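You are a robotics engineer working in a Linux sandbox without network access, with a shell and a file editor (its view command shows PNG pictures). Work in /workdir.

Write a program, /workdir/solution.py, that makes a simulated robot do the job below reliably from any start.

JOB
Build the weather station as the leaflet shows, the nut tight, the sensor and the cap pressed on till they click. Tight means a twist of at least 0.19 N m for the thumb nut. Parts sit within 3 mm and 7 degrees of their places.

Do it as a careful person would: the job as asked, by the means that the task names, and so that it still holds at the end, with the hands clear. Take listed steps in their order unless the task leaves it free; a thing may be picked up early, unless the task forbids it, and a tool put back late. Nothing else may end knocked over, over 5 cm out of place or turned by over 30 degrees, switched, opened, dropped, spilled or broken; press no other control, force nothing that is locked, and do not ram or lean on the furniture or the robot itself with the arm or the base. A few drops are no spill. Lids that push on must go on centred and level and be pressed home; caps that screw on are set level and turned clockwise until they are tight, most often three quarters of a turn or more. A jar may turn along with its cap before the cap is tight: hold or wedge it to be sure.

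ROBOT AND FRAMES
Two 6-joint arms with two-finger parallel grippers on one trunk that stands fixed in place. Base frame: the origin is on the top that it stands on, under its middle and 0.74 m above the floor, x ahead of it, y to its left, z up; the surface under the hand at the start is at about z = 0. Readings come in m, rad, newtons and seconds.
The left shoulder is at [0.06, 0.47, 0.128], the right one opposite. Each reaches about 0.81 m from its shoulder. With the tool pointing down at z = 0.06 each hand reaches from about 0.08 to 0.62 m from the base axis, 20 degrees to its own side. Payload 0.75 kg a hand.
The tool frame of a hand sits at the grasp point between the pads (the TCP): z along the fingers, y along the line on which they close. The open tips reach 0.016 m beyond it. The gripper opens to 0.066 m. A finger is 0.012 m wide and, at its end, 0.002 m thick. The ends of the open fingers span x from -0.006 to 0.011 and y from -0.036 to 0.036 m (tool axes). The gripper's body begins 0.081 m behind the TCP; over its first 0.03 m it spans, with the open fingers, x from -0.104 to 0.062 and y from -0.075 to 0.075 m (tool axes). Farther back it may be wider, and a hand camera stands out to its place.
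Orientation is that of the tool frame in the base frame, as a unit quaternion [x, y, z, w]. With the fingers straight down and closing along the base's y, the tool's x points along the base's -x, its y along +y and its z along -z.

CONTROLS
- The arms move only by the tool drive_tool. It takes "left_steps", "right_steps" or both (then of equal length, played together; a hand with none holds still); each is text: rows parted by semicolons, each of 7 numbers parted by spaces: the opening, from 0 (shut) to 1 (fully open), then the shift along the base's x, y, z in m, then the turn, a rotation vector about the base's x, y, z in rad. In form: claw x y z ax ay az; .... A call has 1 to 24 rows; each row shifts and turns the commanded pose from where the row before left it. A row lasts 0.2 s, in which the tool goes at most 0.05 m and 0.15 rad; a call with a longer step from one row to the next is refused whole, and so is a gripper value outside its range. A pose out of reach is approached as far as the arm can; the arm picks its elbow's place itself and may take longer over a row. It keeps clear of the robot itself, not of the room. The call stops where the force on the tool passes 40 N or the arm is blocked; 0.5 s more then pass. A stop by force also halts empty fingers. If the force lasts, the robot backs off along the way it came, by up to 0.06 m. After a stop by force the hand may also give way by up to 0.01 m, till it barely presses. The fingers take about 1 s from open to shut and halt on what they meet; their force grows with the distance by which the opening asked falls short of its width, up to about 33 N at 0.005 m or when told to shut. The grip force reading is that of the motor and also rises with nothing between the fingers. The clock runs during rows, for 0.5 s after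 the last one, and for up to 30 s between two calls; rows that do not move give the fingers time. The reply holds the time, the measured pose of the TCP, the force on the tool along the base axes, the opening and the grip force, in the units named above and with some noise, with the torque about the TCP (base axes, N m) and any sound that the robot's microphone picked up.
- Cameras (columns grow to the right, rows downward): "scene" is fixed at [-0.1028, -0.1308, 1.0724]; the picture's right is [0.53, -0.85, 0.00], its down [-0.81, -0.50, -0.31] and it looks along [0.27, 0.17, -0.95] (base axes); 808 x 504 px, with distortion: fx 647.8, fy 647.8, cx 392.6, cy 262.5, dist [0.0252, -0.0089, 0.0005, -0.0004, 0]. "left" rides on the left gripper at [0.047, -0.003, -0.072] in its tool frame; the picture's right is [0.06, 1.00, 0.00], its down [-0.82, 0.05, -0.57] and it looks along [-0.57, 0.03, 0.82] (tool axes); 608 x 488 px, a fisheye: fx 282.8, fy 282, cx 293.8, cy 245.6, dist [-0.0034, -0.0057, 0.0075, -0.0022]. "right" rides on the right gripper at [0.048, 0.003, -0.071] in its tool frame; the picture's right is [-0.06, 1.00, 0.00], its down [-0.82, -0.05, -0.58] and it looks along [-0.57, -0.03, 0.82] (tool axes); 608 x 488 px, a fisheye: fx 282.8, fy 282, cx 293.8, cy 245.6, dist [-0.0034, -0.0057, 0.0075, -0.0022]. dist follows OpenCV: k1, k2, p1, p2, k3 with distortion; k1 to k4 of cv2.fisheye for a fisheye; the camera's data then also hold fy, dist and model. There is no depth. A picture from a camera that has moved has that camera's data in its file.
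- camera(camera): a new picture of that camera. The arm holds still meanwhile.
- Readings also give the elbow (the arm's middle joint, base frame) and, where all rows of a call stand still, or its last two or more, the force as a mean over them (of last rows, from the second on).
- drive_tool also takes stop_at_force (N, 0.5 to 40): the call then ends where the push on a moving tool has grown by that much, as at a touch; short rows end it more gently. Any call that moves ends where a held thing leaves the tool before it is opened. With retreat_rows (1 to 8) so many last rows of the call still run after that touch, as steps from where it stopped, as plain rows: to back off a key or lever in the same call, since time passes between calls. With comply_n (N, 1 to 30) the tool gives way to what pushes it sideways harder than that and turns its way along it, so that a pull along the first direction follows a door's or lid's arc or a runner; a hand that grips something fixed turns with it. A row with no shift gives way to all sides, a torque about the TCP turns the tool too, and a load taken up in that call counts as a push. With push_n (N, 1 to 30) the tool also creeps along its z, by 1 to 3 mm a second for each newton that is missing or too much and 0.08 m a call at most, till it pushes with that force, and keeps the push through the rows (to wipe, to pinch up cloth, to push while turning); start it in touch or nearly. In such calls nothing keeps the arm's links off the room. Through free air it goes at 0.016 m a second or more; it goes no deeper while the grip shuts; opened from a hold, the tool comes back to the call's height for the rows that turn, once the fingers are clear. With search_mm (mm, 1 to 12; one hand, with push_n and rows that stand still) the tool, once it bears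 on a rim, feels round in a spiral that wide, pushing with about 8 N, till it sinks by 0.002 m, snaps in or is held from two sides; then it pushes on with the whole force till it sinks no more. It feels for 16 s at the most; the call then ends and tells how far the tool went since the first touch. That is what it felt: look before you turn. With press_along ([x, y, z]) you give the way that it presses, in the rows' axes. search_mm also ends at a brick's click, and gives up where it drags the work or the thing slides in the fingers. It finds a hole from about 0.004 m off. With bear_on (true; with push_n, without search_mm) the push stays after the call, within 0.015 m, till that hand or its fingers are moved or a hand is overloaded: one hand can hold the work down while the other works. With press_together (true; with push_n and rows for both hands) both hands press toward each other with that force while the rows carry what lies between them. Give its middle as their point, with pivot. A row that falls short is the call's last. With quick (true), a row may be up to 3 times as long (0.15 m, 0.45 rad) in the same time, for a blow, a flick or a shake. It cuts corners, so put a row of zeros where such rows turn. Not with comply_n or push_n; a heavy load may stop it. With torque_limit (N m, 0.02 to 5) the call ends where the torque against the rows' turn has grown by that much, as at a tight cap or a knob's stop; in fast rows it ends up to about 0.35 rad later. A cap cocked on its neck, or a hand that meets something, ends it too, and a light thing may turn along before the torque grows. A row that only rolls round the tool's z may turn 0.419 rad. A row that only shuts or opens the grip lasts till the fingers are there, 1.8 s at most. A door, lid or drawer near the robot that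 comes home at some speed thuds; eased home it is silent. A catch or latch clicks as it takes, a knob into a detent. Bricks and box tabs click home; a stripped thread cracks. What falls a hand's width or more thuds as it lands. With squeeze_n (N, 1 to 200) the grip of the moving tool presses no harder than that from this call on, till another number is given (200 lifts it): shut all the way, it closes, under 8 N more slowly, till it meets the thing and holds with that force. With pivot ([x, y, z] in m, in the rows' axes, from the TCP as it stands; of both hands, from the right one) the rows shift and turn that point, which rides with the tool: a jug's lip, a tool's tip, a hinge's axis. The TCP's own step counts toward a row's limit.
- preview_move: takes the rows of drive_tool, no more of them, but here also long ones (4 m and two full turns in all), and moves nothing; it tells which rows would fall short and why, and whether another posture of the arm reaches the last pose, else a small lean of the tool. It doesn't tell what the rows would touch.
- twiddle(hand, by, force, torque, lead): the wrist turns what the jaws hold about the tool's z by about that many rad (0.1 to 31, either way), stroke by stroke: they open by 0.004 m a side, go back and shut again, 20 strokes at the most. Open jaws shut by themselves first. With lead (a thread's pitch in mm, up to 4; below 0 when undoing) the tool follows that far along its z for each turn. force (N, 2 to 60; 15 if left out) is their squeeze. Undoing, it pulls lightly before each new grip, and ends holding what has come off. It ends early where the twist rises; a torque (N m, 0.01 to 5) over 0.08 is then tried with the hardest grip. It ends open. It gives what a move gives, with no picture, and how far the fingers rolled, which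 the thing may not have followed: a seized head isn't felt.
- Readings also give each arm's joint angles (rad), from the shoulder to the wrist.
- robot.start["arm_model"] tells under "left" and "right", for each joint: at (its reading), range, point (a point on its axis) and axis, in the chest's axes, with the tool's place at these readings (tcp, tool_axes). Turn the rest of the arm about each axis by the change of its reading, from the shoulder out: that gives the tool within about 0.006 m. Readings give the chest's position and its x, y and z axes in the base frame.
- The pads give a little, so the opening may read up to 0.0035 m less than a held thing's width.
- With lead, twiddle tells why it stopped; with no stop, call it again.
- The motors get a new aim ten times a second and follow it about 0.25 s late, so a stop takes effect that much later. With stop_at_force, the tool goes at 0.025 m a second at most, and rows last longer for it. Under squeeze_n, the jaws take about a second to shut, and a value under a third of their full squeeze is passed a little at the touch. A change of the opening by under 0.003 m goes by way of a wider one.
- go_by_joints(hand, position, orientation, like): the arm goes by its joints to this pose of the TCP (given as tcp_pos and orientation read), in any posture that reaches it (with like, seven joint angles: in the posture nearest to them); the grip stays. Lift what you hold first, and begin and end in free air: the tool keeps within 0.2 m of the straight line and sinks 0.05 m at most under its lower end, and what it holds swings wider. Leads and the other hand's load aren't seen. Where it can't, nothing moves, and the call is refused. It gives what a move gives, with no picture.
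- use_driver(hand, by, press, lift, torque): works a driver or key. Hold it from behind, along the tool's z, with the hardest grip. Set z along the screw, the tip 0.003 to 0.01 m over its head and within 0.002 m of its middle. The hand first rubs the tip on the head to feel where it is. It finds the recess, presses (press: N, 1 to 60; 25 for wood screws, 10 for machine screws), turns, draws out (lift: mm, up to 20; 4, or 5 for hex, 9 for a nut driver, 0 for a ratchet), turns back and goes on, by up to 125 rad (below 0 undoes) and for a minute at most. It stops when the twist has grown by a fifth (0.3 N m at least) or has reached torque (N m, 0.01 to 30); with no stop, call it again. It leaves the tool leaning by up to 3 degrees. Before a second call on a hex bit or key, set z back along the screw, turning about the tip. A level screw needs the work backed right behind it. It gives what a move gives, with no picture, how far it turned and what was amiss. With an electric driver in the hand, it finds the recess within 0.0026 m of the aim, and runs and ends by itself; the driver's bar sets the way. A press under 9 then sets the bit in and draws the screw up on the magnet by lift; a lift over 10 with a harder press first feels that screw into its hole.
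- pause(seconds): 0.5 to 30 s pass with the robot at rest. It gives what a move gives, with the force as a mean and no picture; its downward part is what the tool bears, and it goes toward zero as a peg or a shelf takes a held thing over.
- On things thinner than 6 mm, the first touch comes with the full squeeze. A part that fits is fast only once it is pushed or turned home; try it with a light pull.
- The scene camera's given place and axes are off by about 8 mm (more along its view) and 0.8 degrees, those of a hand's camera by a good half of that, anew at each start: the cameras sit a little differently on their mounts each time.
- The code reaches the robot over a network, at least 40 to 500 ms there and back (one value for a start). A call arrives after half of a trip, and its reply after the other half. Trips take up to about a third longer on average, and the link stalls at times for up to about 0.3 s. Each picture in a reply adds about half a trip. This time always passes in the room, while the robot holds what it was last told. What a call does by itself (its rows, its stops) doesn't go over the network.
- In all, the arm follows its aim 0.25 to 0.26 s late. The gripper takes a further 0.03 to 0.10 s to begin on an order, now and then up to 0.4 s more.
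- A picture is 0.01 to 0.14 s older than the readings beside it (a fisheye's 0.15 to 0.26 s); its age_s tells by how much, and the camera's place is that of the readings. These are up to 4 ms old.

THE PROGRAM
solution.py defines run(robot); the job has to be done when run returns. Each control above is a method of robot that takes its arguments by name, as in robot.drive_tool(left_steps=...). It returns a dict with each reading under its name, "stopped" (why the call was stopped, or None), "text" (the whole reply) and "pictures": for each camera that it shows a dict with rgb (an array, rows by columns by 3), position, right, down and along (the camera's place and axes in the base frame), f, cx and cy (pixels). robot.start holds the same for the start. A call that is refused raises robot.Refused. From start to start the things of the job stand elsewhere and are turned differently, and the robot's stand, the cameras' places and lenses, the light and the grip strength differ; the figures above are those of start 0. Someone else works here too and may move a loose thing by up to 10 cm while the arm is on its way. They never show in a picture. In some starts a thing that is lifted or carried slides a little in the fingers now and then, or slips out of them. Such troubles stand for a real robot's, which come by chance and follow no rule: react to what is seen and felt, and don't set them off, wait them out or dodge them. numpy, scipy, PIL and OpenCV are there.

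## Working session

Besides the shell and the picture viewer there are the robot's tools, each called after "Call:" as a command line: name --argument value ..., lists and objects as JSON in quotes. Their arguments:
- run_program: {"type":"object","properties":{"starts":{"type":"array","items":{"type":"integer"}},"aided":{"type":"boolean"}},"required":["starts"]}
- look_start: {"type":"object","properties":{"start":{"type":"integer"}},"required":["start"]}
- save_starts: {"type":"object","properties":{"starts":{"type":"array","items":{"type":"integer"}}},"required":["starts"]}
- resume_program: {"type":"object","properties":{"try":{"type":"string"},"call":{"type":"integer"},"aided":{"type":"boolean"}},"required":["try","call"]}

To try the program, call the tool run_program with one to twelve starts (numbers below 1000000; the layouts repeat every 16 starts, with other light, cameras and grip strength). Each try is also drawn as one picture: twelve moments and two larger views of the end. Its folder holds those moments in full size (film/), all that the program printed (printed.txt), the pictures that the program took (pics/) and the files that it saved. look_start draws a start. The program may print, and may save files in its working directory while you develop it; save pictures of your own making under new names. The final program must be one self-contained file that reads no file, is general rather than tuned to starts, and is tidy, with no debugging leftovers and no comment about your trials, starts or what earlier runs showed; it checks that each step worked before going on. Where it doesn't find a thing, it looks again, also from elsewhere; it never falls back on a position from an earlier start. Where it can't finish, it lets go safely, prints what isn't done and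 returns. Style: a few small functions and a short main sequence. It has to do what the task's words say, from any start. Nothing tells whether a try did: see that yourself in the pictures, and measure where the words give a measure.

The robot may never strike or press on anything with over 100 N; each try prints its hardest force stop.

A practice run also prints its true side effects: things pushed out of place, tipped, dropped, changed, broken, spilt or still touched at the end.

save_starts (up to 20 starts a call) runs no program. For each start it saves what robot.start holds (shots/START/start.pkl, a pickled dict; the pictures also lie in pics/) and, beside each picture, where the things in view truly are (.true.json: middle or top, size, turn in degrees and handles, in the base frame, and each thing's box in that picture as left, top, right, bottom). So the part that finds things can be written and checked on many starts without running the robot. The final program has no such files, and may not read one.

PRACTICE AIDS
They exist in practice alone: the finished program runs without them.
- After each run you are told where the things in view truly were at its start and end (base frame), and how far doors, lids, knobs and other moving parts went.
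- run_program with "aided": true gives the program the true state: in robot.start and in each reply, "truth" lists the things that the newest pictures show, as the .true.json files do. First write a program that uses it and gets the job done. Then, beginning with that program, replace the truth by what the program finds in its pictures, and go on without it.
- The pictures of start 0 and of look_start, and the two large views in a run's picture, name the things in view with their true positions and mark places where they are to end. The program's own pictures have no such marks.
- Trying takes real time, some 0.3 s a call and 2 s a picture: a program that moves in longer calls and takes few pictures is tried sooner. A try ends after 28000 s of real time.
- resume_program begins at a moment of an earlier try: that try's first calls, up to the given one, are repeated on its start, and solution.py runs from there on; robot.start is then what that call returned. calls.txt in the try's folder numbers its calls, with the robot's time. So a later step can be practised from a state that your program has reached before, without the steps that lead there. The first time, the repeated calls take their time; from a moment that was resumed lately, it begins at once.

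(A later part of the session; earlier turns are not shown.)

Call:
run_program --starts '[0]' --aided true

```text
start 0: the program ran to its end; ended at 32 s after 34 calls; force stops 0; side effects: none; picture: runs/002_start0/film.png
truly, at the start (base frame, m): mast foot middle [0.326, -0.005, 0.086], turned -7.0 degrees; louvre dish middle [0.151, 0.053, 0.008], turned -88.0 degrees; louvre dish middle [0.347, 0.098, 0.008], turned -177.0 degrees; louvre dish middle [0.126, 0.343, 0.008], turned 65.0 degrees; louvre dish middle [0.154, 0.197, 0.008], turned -105.0 degrees; roof dish middle [0.386, 0.27, 0.008], turned 175.0 degrees; ball bearing middle [0.257, -0.2, 0.021], turned -90.0 degrees; rotor hub middle [0.351, -0.411, 0.011], turned -23.0 degrees; wind cup middle [0.415, -0.176, 0.008], turned 55.0 degrees; wind cup middle [0.454, -0.296, 0.008], turned -35.0 degrees; wind cup middle [0.213, -0.2, 0.011], turned 141.0 degrees; humidity sensor middle [0.416, -0.385, 0.01], turned -9.0 degrees; thumb nut middle [0.188, -0.107, 0.007], turned -167.0 degrees; mast cap middle [0.37, 0.207, 0.012], turned 0.0 degrees; parts board middle [0.295, -0.245, 0.014], turned -90.0 degrees; leaflet middle [0.567, -0.024, 0.133], turned -92.0 degrees
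truly, at the end (base frame, m): mast foot middle [0.326, -0.005, 0.086], turned -7.0 degrees; louvre dish middle [0.151, 0.053, 0.008], turned -88.0 degrees; louvre dish middle [0.347, 0.098, 0.008], turned -177.0 degrees; louvre dish middle [0.126, 0.343, 0.008], turned 65.0 degrees; louvre dish middle [0.154, 0.197, 0.008], turned -105.0 degrees; roof dish middle [0.386, 0.27, 0.008], turned 175.0 degrees; ball bearing middle [0.257, -0.2, 0.021], turned -90.0 degrees; wind cup middle [0.415, -0.176, 0.008], turned 55.0 degrees; wind cup middle [0.454, -0.296, 0.008], turned -35.0 degrees; wind cup middle [0.213, -0.2, 0.011], turned 141.0 degrees; humidity sensor middle [0.416, -0.385, 0.01], turned -9.0 degrees; thumb nut middle [0.188, -0.107, 0.007], turned -167.0 degrees; mast cap middle [0.37, 0.207, 0.012], turned 0.0 degrees; parts board middle [0.295, -0.245, 0.014], turned -90.0 degrees; leaflet middle [0.567, -0.024, 0.133], turned -92.0 degrees
_z': [-0.008, 0.024]}, {'name': 'wind cup', 'centre': [0.454, -0.296, 0.008], 'size': [0.066, 0.02, 0.038], 'yaw': -35.0, 'tilt': 90, 'foot_top_z': [-0.008, 0.024]}, {'name': 'wind cup', 'centre': [0.213, -0.2, 0.011], 'size': [0.066, 0.02, 0.038], 'yaw': 141.0, 'tilt': 90, 'foot_top_z': [-0.001, 0.024]}, {'name': 'humidity sensor', 'centre': [0.416, -0.385, 0.01], 'size': [0.014, 0.009, 0.02], 'yaw': -9.0, 'tilt': 0, 'foot_top_z': [0.0, 0.02]}, {'name': 'thumb nut', 'centre': [0.188, -0.107, 0.007], 'size': [0.026, 0.026, 0.014], 'yaw': -167.0, 'tilt': 0, 'foot_top_z': [0.0, 0.014]}, {'name': 'mast cap', 'centre': [0.37, 0.207, 0.012], 'size': [0.014, 0.014, 0.024], 'yaw': 0.0, 'tilt': 0, 'foot_top_z': [0.0, 0.024]}, {'name': 'leaflet', 'centre': [0.567, -0.024, 0.133], 'size': [0.42, 0.193, 0.265], 'yaw': -92.0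, 'tilt': 0, 'foot_top_z': [0.0, 0.265]}, {'name': 'parts board', 'centre': [0.295, -0.245, 0.014], 'size': [0.24, 0.15, 0.027], 'yaw': -90.0, 'tilt': 0, 'foot_top_z': [0.0, 0.027]}]
go left [0.35 0.25 0.25] err [ 0.0008  0.019  -0.004 ] [0.1146 0.9167 0.4584] None [-0.7, -1.2, -5.4] [] 17.9 1.5359971523284912
go right [ 0.36 -0.2   0.28] err [-0.0028 -0.0028 -0.0028] [-0.1943  0.7055  0.3058] None [-6.0, -6.5, -4.9] [] 19.5 2.0638742446899414
go right [ 0.5  -0.17  0.22] err [-0.0009 -0.0037 -0.0037] [-0.5003  0.4557  0.1115] None [-9.0, -8.1, -4.2] [] 21.0 1.1881890296936035
go right [ 0.5  -0.1   0.22] err [-0.0001  0.0009 -0.0056] [-0.1941  0.3444  0.7783] None [-11.5, -13.1, -6.8] [] 22.4 1.0282385349273682
go right [ 0.5  -0.17  0.22] err [ 0.0028  0.0016 -0.0123] [-0.9174  0.9283 -0.1106] None [12.6, 11.4, 3.2] [] 23.8 0.9179725646972656
go right [ 0.465 -0.17   0.14 ] err [-0.0007  0.0003 -0.0102] [-0.861   1.0664  0.1394] None [11.9, 11.9, 0.0] [] 25.1 1.5906319618225098
go right [ 0.465 -0.1    0.14 ] err [-0.0031 -0.0022 -0.0021] [-0.0551  0.3444  0.6949] None [-9.7, -10.6, -2.9] [] 26.5 0.993222713470459
go right [ 0.465 -0.17   0.14 ] err [ 0.0022 -0.001  -0.0097] [-0.9449  0.8169  0.0006] None [10.7, 10.4, 0.5] [] 27.9 2.8177220821380615
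go right [ 0.43 -0.17  0.07] err [-0.0011 -0.0022 -0.0032] [-0.2224  0.3444 -0.0554] None [4.7, 6.0, 1.4] [] 29.0 0.9329726696014404
go right [ 0.43 -0.1   0.07] err [-0.003  -0.0044 -0.0023] [-0.3888 -0.0169  0.6118] None [-6.6, -10.6, -1.0] [] 30.4 0.9780206680297852
go right [ 0.43 -0.17  0.07] err [ 0.0001 -0.0013 -0.0079] [-0.7783  0.8169 -0.1941] None [8.6, 9.3, -1.9] [] 31.8 0.8967499732971191
```

```bash
cd /workdir; ls runs runs/002_start0 runs/002_start0/*/; cut -c1-220 runs/002_start0/printed.txt | head -60; head -5 runs/002_start0/calls.txt | cut -c1-200
```

```text
runs:
002_start0

runs/002_start0:
calls.txt
film
film.png
pics
printed.txt
solution.py

runs/002_start0/film/:
00_0s.png
01_6s.png
02_6s.png
03_12s.png
04_12s.png
05_18s.png
06_18s.png
07_24s.png
08_24s.png
09_29s.png
10_29s.png
11_32s.png

runs/002_start0/pics/:
000_left.json
000_left.png
000_right.json
000_right.png
000_scene.json
000_scene.png
004_left.json
004_left.png
007_left.json
007_left.png
010_left.json
010_left.png
012_left.json
012_left.png
016_left.json
016_left.png
018_left.json
018_left.png
024_right.json
024_right.png
026_right.json
026_right.png
030_right.json
030_right.png
032_right.json
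032_right.png
036_right.json
036_right.png
038_right.json
038_right.png
/workdir/runs/002_start0 ['.link', 'solution.py', 'printed.txt', 'pics']
go right [ 0.3  -0.35  0.25] err [0.0026 0.0027 0.0015] [ 0.2292 -0.1146  0.    ] None [7.7, 4.2, 3.2] [] 1.4 1.4210724830627441
time_s: 1.4
left_tcp_pos: [0.3459, 0.0641, 0.2177]
left_orientation: [0.003, 1.0, 0.006, -0.005]
left_wrist_force: [2.1, -4.3, 3.5]
left_ft_torque: [0.25, 0.12, 0.0]
left_finger_gap: 0.0659
left_grasp_force: 0.0
left_joint angles: [0.956, 0.546, 0.0, 0.81, 0.002, 1.803, 0.949]
left_elbow: [0.179, 0.301, 0.3542]
right_tcp_pos: [0.3026, -0.3473, 0.2515]
right_orientation: [0.0, 1.0, 0.002, 0.001]
right_wrist_force: [7.7, 4.2, 3.2]
right_ft_torque: [0.12, -0.35, 0.0]
right_finger_gap: 0.0659
right_grasp_force: 0.0
right_joint angles: [0.466, -0.29, 0.0, 1.798, 0.003, 1.63, 0.466]
right_elbow: [0.035, -0.483, 0.433]
right joints allow a turn about the tool's z of: [2.443, -3.491]
chest position: [-0.0001, -0.0001, 0.1278]
chest axes: [[1.0, 0.0, 0.0], [0.0, 1.0, 0.0], [0.0, 0.0, 1.0]]
['stopped', 'text', 'time_s', 'left_tcp_pos', 'left_orientation', 'left_wrist_force', 'left_ft_torque', 'left_finger_gap', 'left_grasp_force', 'left_joint angles', 'left_elbow', 'right_tcp_pos', 'right_orientation', 'rig
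go left [0.36 0.1  0.28] err [ 0.0022 -0.0022 -0.005 ] [ 0.6391  0.8169 -0.195 ] None [9.6, -15.8, 8.4] [] 3.1 1.530811071395874
go left [0.5  0.12 0.22] err [-0.0021  0.0057 -0.0024] [ 0.0277  0.4557 -0.1112] None [-12.5, 11.9, -5.1] [] 4.7 1.4535551071166992
go left [0.5  0.03 0.22] err [-0.0027  0.0181 -0.0021] [-0.3339  0.3444 -0.5556] None [-8.4, 9.5, -3.7] [] 6.2 1.183887004852295
go left [0.5  0.12 0.22] err [ 0.0029  0.018  -0.0102] [ 0.3614  0.9283 -0.028 ] None [14.8, -14.3, 5.0] [] 8.0 1.1031136512756348
go left [0.465 0.12  0.14 ] err [ 0.0002  0.0199 -0.0088] [ 0.4165  1.0664 -0.2503] None [13.2, -12.7, 0.4] [] 9.3 0.9838907718658447
go left [0.465 0.07  0.14 ] err [-0.0033  0.0208 -0.0011] [-0.3061  0.3444 -0.6668] None [-9.7, 13.1, -2.3] [] 10.7 0.9323244094848633
go left [0.465 0.12  0.14 ] err [-0.0005  0.0186 -0.008 ] [ 0.4167  0.8169 -0.2504] None [11.8, -12.6, 0.7] [] 12.1 0.9537534713745117
go left [0.43 0.12 0.07] err [-0.003   0.0214 -0.0022] [-0.0558  0.4557 -0.2502] None [6.1, -9.3, 0.5] [] 13.2 1.5806331634521484
go left [0.43 0.07 0.07] err [-0.0049  0.0236 -0.0001] [-0.1673 -0.0169 -0.7505] None [-7.7, 10.8, -0.3] [] 14.6 1.013592004776001
go left [0.43 0.12 0.07] err [-0.0028  0.02   -0.0067] [0.2223 0.7055 0.0554] None [8.9, -11.2, -2.2] [] 15.9 0.959770917892456
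taken
[{'name': 'mast foot', 'centre': [0.326, -0.005, 0.086], 'size': [0.096, 0.096, 0.172], 'yaw': -7.0, 'tilt': 0, 'foot_top_z': [0.0, 0.172]}, {'name': 'louvre dish', 'centre': [0.151, 0.053, 0.008], 'size': [0.056, 0.056,
go left [0.35 0.25 0.25] err [ 0.0008  0.019  -0.004 ] [0.1146 0.9167 0.4584] None [-0.7, -1.2, -5.4] [] 17.9 1.5359971523284912
go right [ 0.36 -0.2   0.28] err [-0.0028 -0.0028 -0.0028] [-0.1943  0.7055  0.3058] None [-6.0, -6.5, -4.9] [] 19.5 2.0638742446899414
go right [ 0.5  -0.17  0.22] err [-0.0009 -0.0037 -0.0037] [-0.5003  0.4557  0.1115] None [-9.0, -8.1, -4.2] [] 21.0 1.1881890296936035
go right [ 0.5  -0.1   0.22] err [-0.0001  0.0009 -0.0056] [-0.1941  0.3444  0.7783] None [-11.5, -13.1, -6.8] [] 22.4 1.0282385349273682
go right [ 0.5  -0.17  0.22] err [ 0.0028  0.0016 -0.0123] [-0.9174  0.9283 -0.1106] None [12.6, 11.4, 3.2] [] 23.8 0.9179725646972656
go right [ 0.465 -0.17   0.14 ] err [-0.0007  0.0003 -0.0102] [-0.861   1.0664  0.1394] None [11.9, 11.9, 0.0] [] 25.1 1.5906319618225098
go right [ 0.465 -0.1    0.14 ] err [-0.0031 -0.0022 -0.0021] [-0.0551  0.3444  0.6949] None [-9.7, -10.6, -2.9] [] 26.5 0.993222713470459
go right [ 0.465 -0.17   0.14 ] err [ 0.0022 -0.001  -0.0097] [-0.9449  0.8169  0.0006] None [10.7, 10.4, 0.5] [] 27.9 2.8177220821380615
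go right [ 0.43 -0.17  0.07] err [-0.0011 -0.0022 -0.0032] [-0.2224  0.3444 -0.0554] None [4.7, 6.0, 1.4] [] 29.0 0.9329726696014404
go right [ 0.43 -0.1   0.07] err [-0.003  -0.0044 -0.0023] [-0.3888 -0.0169  0.6118] None [-6.6, -10.6, -1.0] [] 30.4 0.9780206680297852
go right [ 0.43 -0.17  0.07] err [ 0.0001 -0.0013 -0.0079] [-0.7783  0.8169 -0.1941] None [8.6, 9.3, -1.9] [] 31.8 0.8967499732971191
1 1.4 s drive_tool
2 3.1 s drive_tool
3 4.7 s drive_tool
4 4.8 s camera
5 6.2 s drive_tool
```

```bash
cd /workdir; cat > tools.py <<'EOF'
import json, numpy as np, cv2
from PIL import Image
np.set_printoptions(precision=4,suppress=True,linewidth=200)
def load(path):
    d=json.load(open(path[:-4]+'.json')); d={k:(np.array(v) if isinstance(v,list) else v) for k,v in d.items()}
    d['rgb']=np.array(Image.open(path).convert('RGB')); return d
def proj(c,P):
    P=np.asarray(P,float); q=(P-c['position'])@np.stack([c['right'],c['down'],c['along']],1)
    k=c['dist']
    if c['model']=='fisheye':
        r=np.hypot(q[...,0],q[...,1]); t=np.arctan2(r,q[...,2]); s=t*(1+k[0]*t**2+k[1]*t**4+k[2]*t**6+k[3]*t**8)/np.maximum(r,1e-12)
        x,y=q[...,0]*s,q[...,1]*s
    else:
        a,b=q[...,0]/q[...,2],q[...,1]/q[...,2]; r2=a*a+b*b; s=1+k[0]*r2+k[1]*r2**2+k[4]*r2**3
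        x=a*s+2*k[2]*a*b+k[3]*(r2+2*a*a); y=b*s+k[2]*(r2+2*b*b)+2*k[3]*a*b
    return np.stack([c['f']*x+c['cx'],c['fy']*y+c['cy']],-1)
def plane(c,o,u,v,w,h,res):
    a,b=np.meshgrid((np.arange(w)-w/2)*res,(np.arange(h)-h/2)*res)
    P=np.array(o)+a[...,None]*np.array(u)+b[...,None]*np.array(v)
    m=proj(c,P).astype(np.float32); return cv2.remap(c['rgb'],m[...,0],m[...,1],cv2.INTER_CUBIC)
def sheet(ims,cols,path):
    h=max(i.shape[0] for i in ims); w=max(i.shape[1] for i in ims); rows=-(-len(ims)//cols)
    W=np.zeros((rows*h,cols*w,3),np.uint8)
    for n,i in enumerate(ims): W[n//cols*h:n//cols*h+i.shape[0],n%cols*w:n%cols*w+i.shape[1]]=i if i.ndim==3 else i[...,None]
    Image.fromarray(W).save(path)
EOF
python3 -c "
from tools import *
import glob
fs=sorted(glob.glob('runs/002_start0/pics/0*.png'))[3:]
a=np.radians(-2); u=np.array([np.sin(a),-np.cos(a),0]); n=np.array([np.cos(a),np.sin(a),0]); t=np.radians(27)
v=-(n*np.sin(t)+np.array([0,0,np.cos(t)]))
o=np.array([0.567,-0.024,0.133])-n*0.0
acc=0;ws=0
best=np.full((1000,1400),-1e9); out=np.zeros((1000,1400,3),np.uint8)
for f in fs:
    c=load(f); im=plane(c,o,u,v,1400,1000,0.00032)
    A,B=np.meshgrid((np.arange(1400)-700)*.00032,(np.arange(1000)-500)*.00032); P=o+A[...,None]*u+B[...,None]*v
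    m=proj(c,P); s=-np.hypot((m[...,0]-294)*1.5,m[...,1]-290)
    out[s>best]=im[s>best]; best=np.maximum(s,best)
Image.fromarray(out).save('v/leaf.png')
sheet([load(f)['rgb'][::-1,::-1] for f in [fs[i] for i in (0,1,7,6,2,3,9,8,4,5,11,10)]],4,'v/a.png')
"
```

```text
(no output)
```

View /workdir/v/a.png

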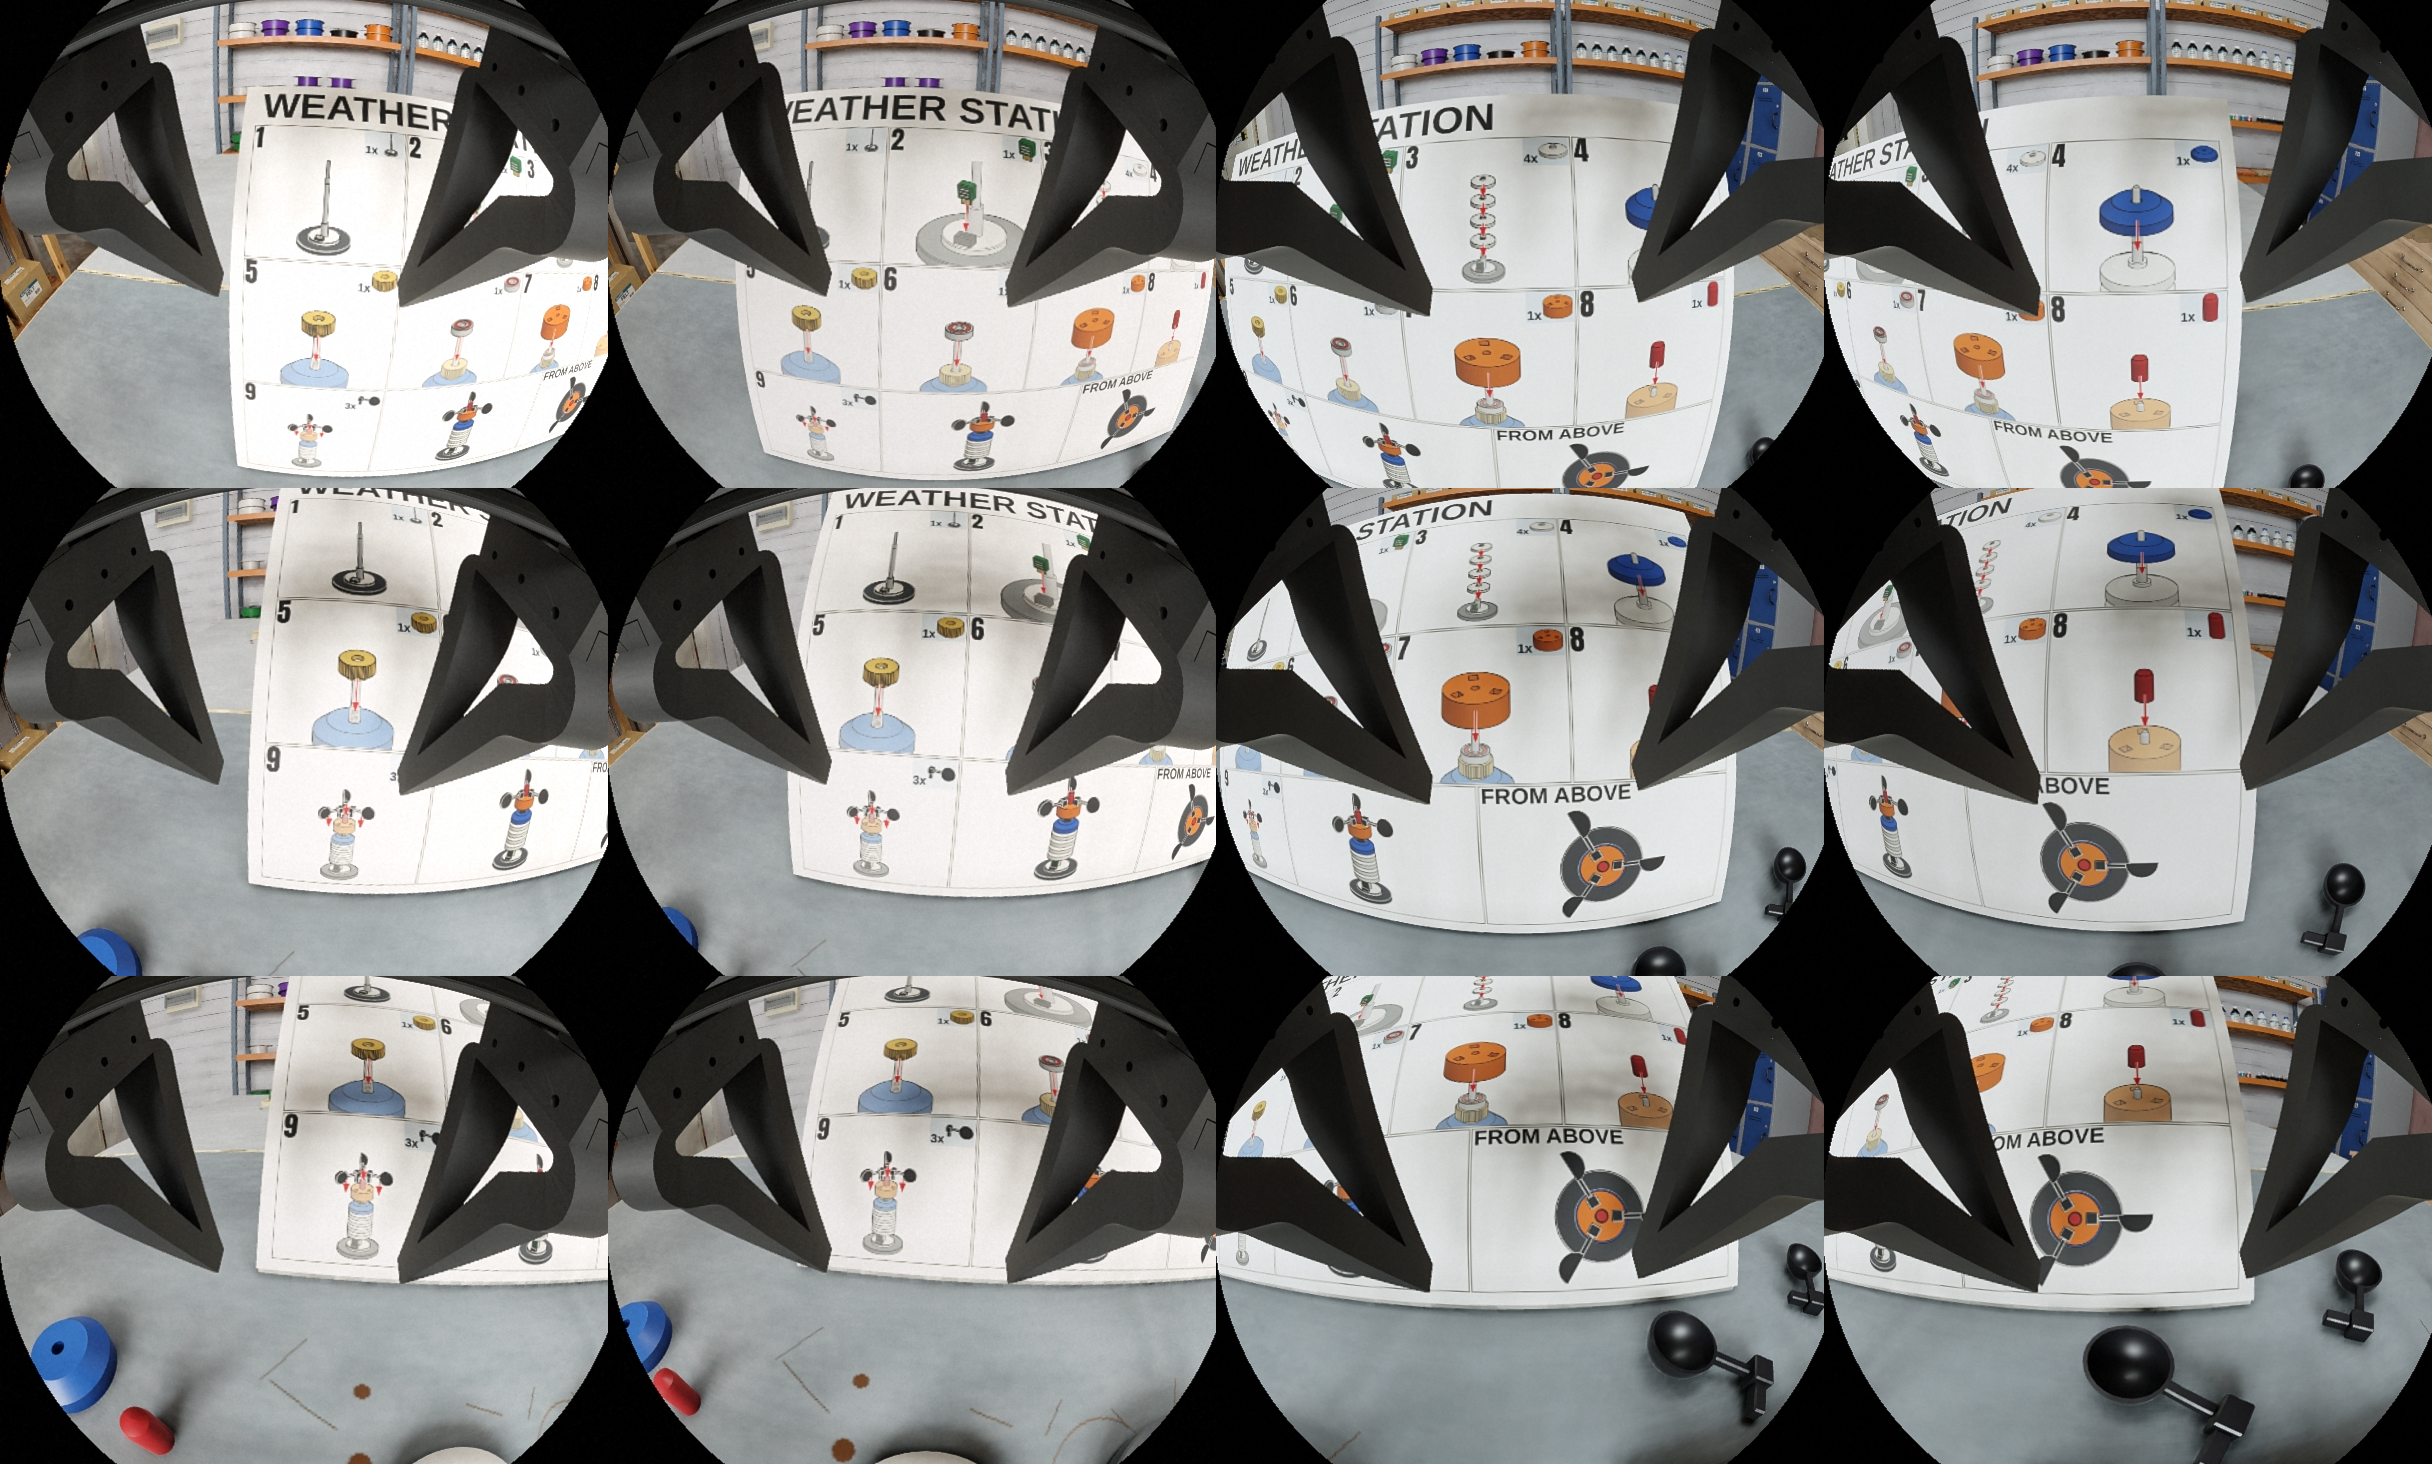

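```bash
cd /workdir; mkdir -p src; cat > src/x_base.py <<'EOF'
import numpy as np, os, pickle, sys, time
from scipy.spatial.transform import Rotation as Rot
np.set_printoptions(precision=4,suppress=True,linewidth=200)
DOWN=Rot.from_quat([0,1,0,0])
def ori(yaw,tilt=0,roll=0):
    return Rot.from_euler('z',yaw,degrees=True)*Rot.from_euler('y',-tilt,degrees=True)*DOWN*Rot.from_euler('z',roll,degrees=True)
class Log:
    def __init__(s,robot):
        s._r=robot; s.start=robot.start; s.Refused=robot.Refused; s.n=0; s.f=open('log.pkl','wb'); s._put('start',{},robot.start)
    def _put(s,name,kw,r):
        d={k:v for k,v in r.items() if k!='pictures'}; d['pics']=list(r['pictures'])
        pickle.dump((s.n,name,kw,d),s.f); s.f.flush()
    def __getattr__(s,name):
        def call(**kw):
            r=getattr(s._r,name)(**kw); s.n+=1; s._put(name,kw,r); return r
        return call
class X:
    def __init__(s,robot):
        s.robot=Log(robot); s.r=robot.start
        s.cmd={h:(np.array(robot.start[h+'_tcp_pos']),Rot.from_quat(robot.start[h+'_orientation'])) for h in ('left','right')}
        s.g={'left':1,'right':1}
    def go(s,h,p=None,R=None,g=None,v=0.045,still=0,say=True,**kw):
        p0,R0=s.cmd[h]; p=p0 if p is None else np.array(p,float); R=R0 if R is None else R
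        if g is not None: s.g[h]=g
        d=p-p0; w=(R*R0.inv()).as_rotvec()
        n=int(max(1,np.ceil(max(np.linalg.norm(d)/v,np.linalg.norm(w)/0.14))))
        row=' '.join('%.5f'%v for v in [s.g[h],*(d/n),*(w/n)])
        rows=[row]*n+['%.4f 0 0 0 0 0 0'%s.g[h]]*still
        for i in range(0,len(rows),24):
            r=s.robot.drive_tool(**{h+'_steps':';'.join(rows[i:i+24])},**kw)
        s.cmd[h]=(p,R); s.r=r
        if say or r['stopped']: print(s.robot.n,h,p,'err',np.array(r[h+'_tcp_pos'])-p,np.degrees((Rot.from_quat(r[h+'_orientation'])*R.inv()).as_rotvec()).round(1),r['stopped'],r[h+'_wrist_force'],r[h+'_finger_gap'])
        return r
    def cam(s,h):
        return s.robot.camera(camera=h)
EOF
cat > src/e1.py <<'EOF'
def run(robot):
    x=X(robot)
    def view(h,p,yaw,tilt,roll=0):
        x.go(h,p,ori(yaw,tilt,roll),still=1); x.cam(h)
    h='left'
    x.go(h,[0.33,0.25,0.22],ori(-20))
    h='right'
    view(h,[0.33,-0.3,0.15],0,0)
    view(h,[0.351,-0.411,0.06],0,0)
    view(h,[0.351,-0.411,0.06],0,-30)
    view(h,[0.416,-0.385,0.04],0,0)
    view(h,[0.416,-0.385,0.03],80,20)
    view(h,[0.416,-0.385,0.03],-80,20)
    view(h,[0.42,-0.33,0.1],0,0)
    view(h,[0.454,-0.296,0.05],0,-30)
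    view(h,[0.44,-0.286,0.04],55,20)
    view(h,[0.44,-0.286,0.05],-35,20)
    view(h,[0.43,-0.286,0.06],-125,10)
    view(h,[0.36,-0.286,0.1],0,0)
    view(h,[0.257,-0.2,0.05],0,0)
    view(h,[0.257,-0.2,0.05],50,25)
    view(h,[0.188,-0.107,0.04],50,10)
    view(h,[0.22,-0.2,0.15],50,-20)
    view(h,[0.30,-0.12,0.12],70,30)
    view(h,[0.315,-0.06,0.06],70,35)
    view(h,[0.315,-0.06,0.12],70,45)
    view(h,[0.32,-0.025,0.16],70,55)
    view(h,[0.30,-0.07,0.2],70,20)
    view(h,[0.30,-0.25,0.2],30,0)
    view(h,[0.20,-0.25,0.2],90,-20)
    view(h,[0.30,-0.35,0.22],0,-30)
    h='left'
    view(h,[0.33,0.25,0.15],0,0)
    view(h,[0.386,0.27,0.05],0,0)
    view(h,[0.37,0.27,0.04],-30,35)
    view(h,[0.365,0.21,0.04],-40,35)
    view(h,[0.347,0.11,0.04],-70,35)
    view(h,[0.32,0.08,0.1],-70,35)
    view(h,[0.32,0.05,0.06],-70,40)
    view(h,[0.25,0.15,0.15],-50,0)
    view(h,[0.154,0.197,0.05],-50,0)
    view(h,[0.154,0.197,0.06],-70,-30)
    view(h,[0.2,0.2,0.2],-70,-30)
    view(h,[0.3,0.2,0.2],40,0)
    view(h,[0.3,0.2,0.2],-120,0)
    view(h,[0.3,0.3,0.22],0,-30)
EOF
cat src/x_base.py src/e1.py > solution.py
```

```text
(no output)
```

Call:
run_program --starts '[0]'

```text
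start 0: the program ran to its end; ended at 100 s after 77 calls; force stops 0; side effects: none; picture: runs/003_start0/film.png
truly, at the start (base frame, m): mast foot middle [0.326, -0.005, 0.086], turned -7.0 degrees; louvre dish middle [0.151, 0.053, 0.008], turned -88.0 degrees; louvre dish middle [0.347, 0.098, 0.008], turned -177.0 degrees; louvre dish middle [0.126, 0.343, 0.008], turned 65.0 degrees; louvre dish middle [0.154, 0.197, 0.008], turned -105.0 degrees; roof dish middle [0.386, 0.27, 0.008], turned 175.0 degrees; ball bearing middle [0.257, -0.2, 0.021], turned -90.0 degrees; rotor hub middle [0.351, -0.411, 0.011], turned -23.0 degrees; wind cup middle [0.415, -0.176, 0.008], turned 55.0 degrees; wind cup middle [0.454, -0.296, 0.008], turned -35.0 degrees; wind cup middle [0.213, -0.2, 0.011], turned 141.0 degrees; humidity sensor middle [0.416, -0.385, 0.01], turned -9.0 degrees; thumb nut middle [0.188, -0.107, 0.007], turned -167.0 degrees; mast cap middle [0.37, 0.207, 0.012], turned 0.0 degrees; parts board middle [0.295, -0.245, 0.014], turned -90.0 degrees; leaflet middle [0.567, -0.024, 0.133], turned -92.0 degrees
truly, at the end (base frame, m): mast foot middle [0.362, -0.055, 0.086], turned -29.0 degrees; louvre dish middle [0.151, 0.053, 0.008], turned -88.0 degrees; louvre dish middle [0.347, 0.098, 0.008], turned -177.0 degrees; louvre dish middle [0.126, 0.343, 0.008], turned 65.0 degrees; louvre dish middle [0.154, 0.197, 0.008], turned -105.0 degrees; roof dish middle [0.386, 0.27, 0.008], turned 175.0 degrees; ball bearing middle [0.257, -0.2, 0.021], turned -90.0 degrees; rotor hub middle [0.351, -0.411, 0.011], turned -23.0 degrees; wind cup middle [0.415, -0.176, 0.008], turned 55.0 degrees; wind cup middle [0.456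, -0.279, 0.008], turned -14.0 degrees; wind cup middle [0.213, -0.2, 0.011], turned 141.0 degrees; humidity sensor middle [0.416, -0.385, 0.01], turned -9.0 degrees; thumb nut middle [0.188, -0.107, 0.007], turned -167.0 degrees; mast cap middle [0.37, 0.207, 0.012], turned 0.0 degrees; parts board middle [0.295, -0.245, 0.014], turned -90.0 degrees; leaflet middle [0.554, -0.014, 0.133], turned -95.0 degrees
.3, -3.1] 0.0659
30 right [ 0.188 -0.107  0.04 ] err [-0.0024 -0.0035  0.    ] [0.4 0.2 0.4] None [-2.0, -9.1, -1.1] 0.0659
32 right [ 0.22 -0.2   0.15] err [-0.0024 -0.0008 -0.0032] [-0.2  0.4 -0.4] None [-3.8, -4.0, -5.6] 0.0659
34 right [ 0.3  -0.12  0.12] err [-0.0017 -0.0012 -0.0028] [-0.2  1.2  0.5] None [6.2, 6.9, 1.2] 0.0659
36 right [ 0.315 -0.06   0.06 ] err [-0.0027 -0.0069 -0.0021] [-0.4  0.9  0.5] None [-5.7, -7.4, 2.4] 0.0659
38 right [ 0.315 -0.06   0.12 ] err [-0.0016 -0.0004 -0.0078] [-0.3  1.   1.1] None [7.5, 9.8, -1.7] 0.0659
40 right [ 0.32  -0.025  0.16 ] err [-0.0036 -0.0034 -0.0114] [-0.9  1.3  0.9] None [-2.4, -3.1, -1.2] 0.0659
42 right [ 0.3  -0.07  0.2 ] err [-0.0005 -0.0028 -0.0016] [0.4 1.2 0. ] None [-6.8, -10.6, -4.2] 0.0659
44 right [ 0.3  -0.25  0.2 ] err [-0.0008  0.0027 -0.0015] [0.5 0.6 0.3] None [8.8, 7.3, 1.3] 0.0659
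46 right [ 0.2  -0.25  0.2 ] err [-0.0002  0.0015  0.0011] [ 0.2  1.3 -0.6] None [2.9, 6.1, -0.3] 0.0659
48 right [ 0.3  -0.35  0.22] err [-0.0027 -0.0013  0.0026] [ 0.2 -0.5 -0.1] None [-8.1, -3.3, -5.8] 0.0659
50 left [0.33 0.25 0.15] err [-0.0016  0.0023  0.0085] [-0.9 -0.5 -0.3] None [0.6, -2.3, 5.3] 0.0659
52 left [0.386 0.27  0.05 ] err [-0.0025  0.0024  0.0089] [-1.  -0.5 -0.1] None [2.3, -1.0, 4.7] 0.0659
54 left [0.37 0.27 0.04] err [-0.0024  0.0022  0.0014] [-0.1  1.1 -0.4] None [9.1, -5.9, -3.4] 0.0659
56 left [0.365 0.21  0.04 ] err [-0.0048  0.0043  0.0034] [-0.4  0.8 -0.6] None [-7.6, 5.3, 1.6] 0.0659
58 left [0.347 0.11  0.04 ] err [-0.0044  0.0052  0.0041] [-0.4  1.1 -0.4] None [-7.1, 5.7, 1.6] 0.0659
60 left [0.32 0.08 0.1 ] err [-0.003   0.006  -0.0076] [ 0.8  2.1 -0.5] None [0.2, 0.6, -7.8] 0.0659
62 left [0.32 0.05 0.06] err [-0.0001  0.0011  0.009 ] [-0.5  1.2 -0.4] None [2.0, -2.0, 4.7] 0.0659
64 left [0.25 0.15 0.15] err [-0.0015  0.005  -0.0032] [0.4 1.3 0.1] None [-0.2, 1.6, -6.0] 0.0659
66 left [0.154 0.197 0.05 ] err [-0.0011  0.0042  0.0081] [-0.1  0.8  0.2] None [5.1, -10.5, -0.4] 0.0659
68 left [0.154 0.197 0.06 ] err [-0.0019  0.0057  0.007 ] [-0.4  0.7  0.8] None [-3.7, 9.6, -0.4] 0.0659
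70 left [0.2 0.2 0.2] err [-0.0029  0.0026 -0.0018] [0.8 1.4 0.5] None [-1.8, 0.8, -6.8] 0.0659
72 left [0.3 0.2 0.2] err [-0.0002  0.0002  0.0017] [ 1.  -0.  -0.4] None [9.7, -11.1, 3.7] 0.0659
74 left [0.3 0.2 0.2] err [-0.0027  0.0041  0.0038] [0.6 1.9 0. ] None [-7.8, 7.6, -4.2] 0.0659
76 left [0.3  0.3  0.22] err [ 0.0032 -0.0007  0.0017] [-0.2  0.1  0.2] None [11.6, -5.1, 1.9] 0.0659
```

```bash
cd /workdir; python3 -c "
from tools import *
import glob
fs=sorted(glob.glob('runs/003_start0/pics/0*.png'))[3:]
def cr(f):
    im=load(f)['rgb'][::-1,::-1][170:410,190:430]; im=cv2.resize(im,None,fx=1.7,fy=1.7,interpolation=cv2.INTER_CUBIC)
    cv2.putText(im,f.split('/')[-1][:3],(3,15),0,0.5,(255,255,0)); return im
sheet([cr(fs[i]) for i in (1,2,3,4,5,7,8,9,10,12,13,14)],4,'v/a.png')
sheet([cr(fs[i]) for i in (16,17,18,19,20,25,26,27,28,29,30,32)],4,'v/b.png')
"
```

```text
(no output)
```

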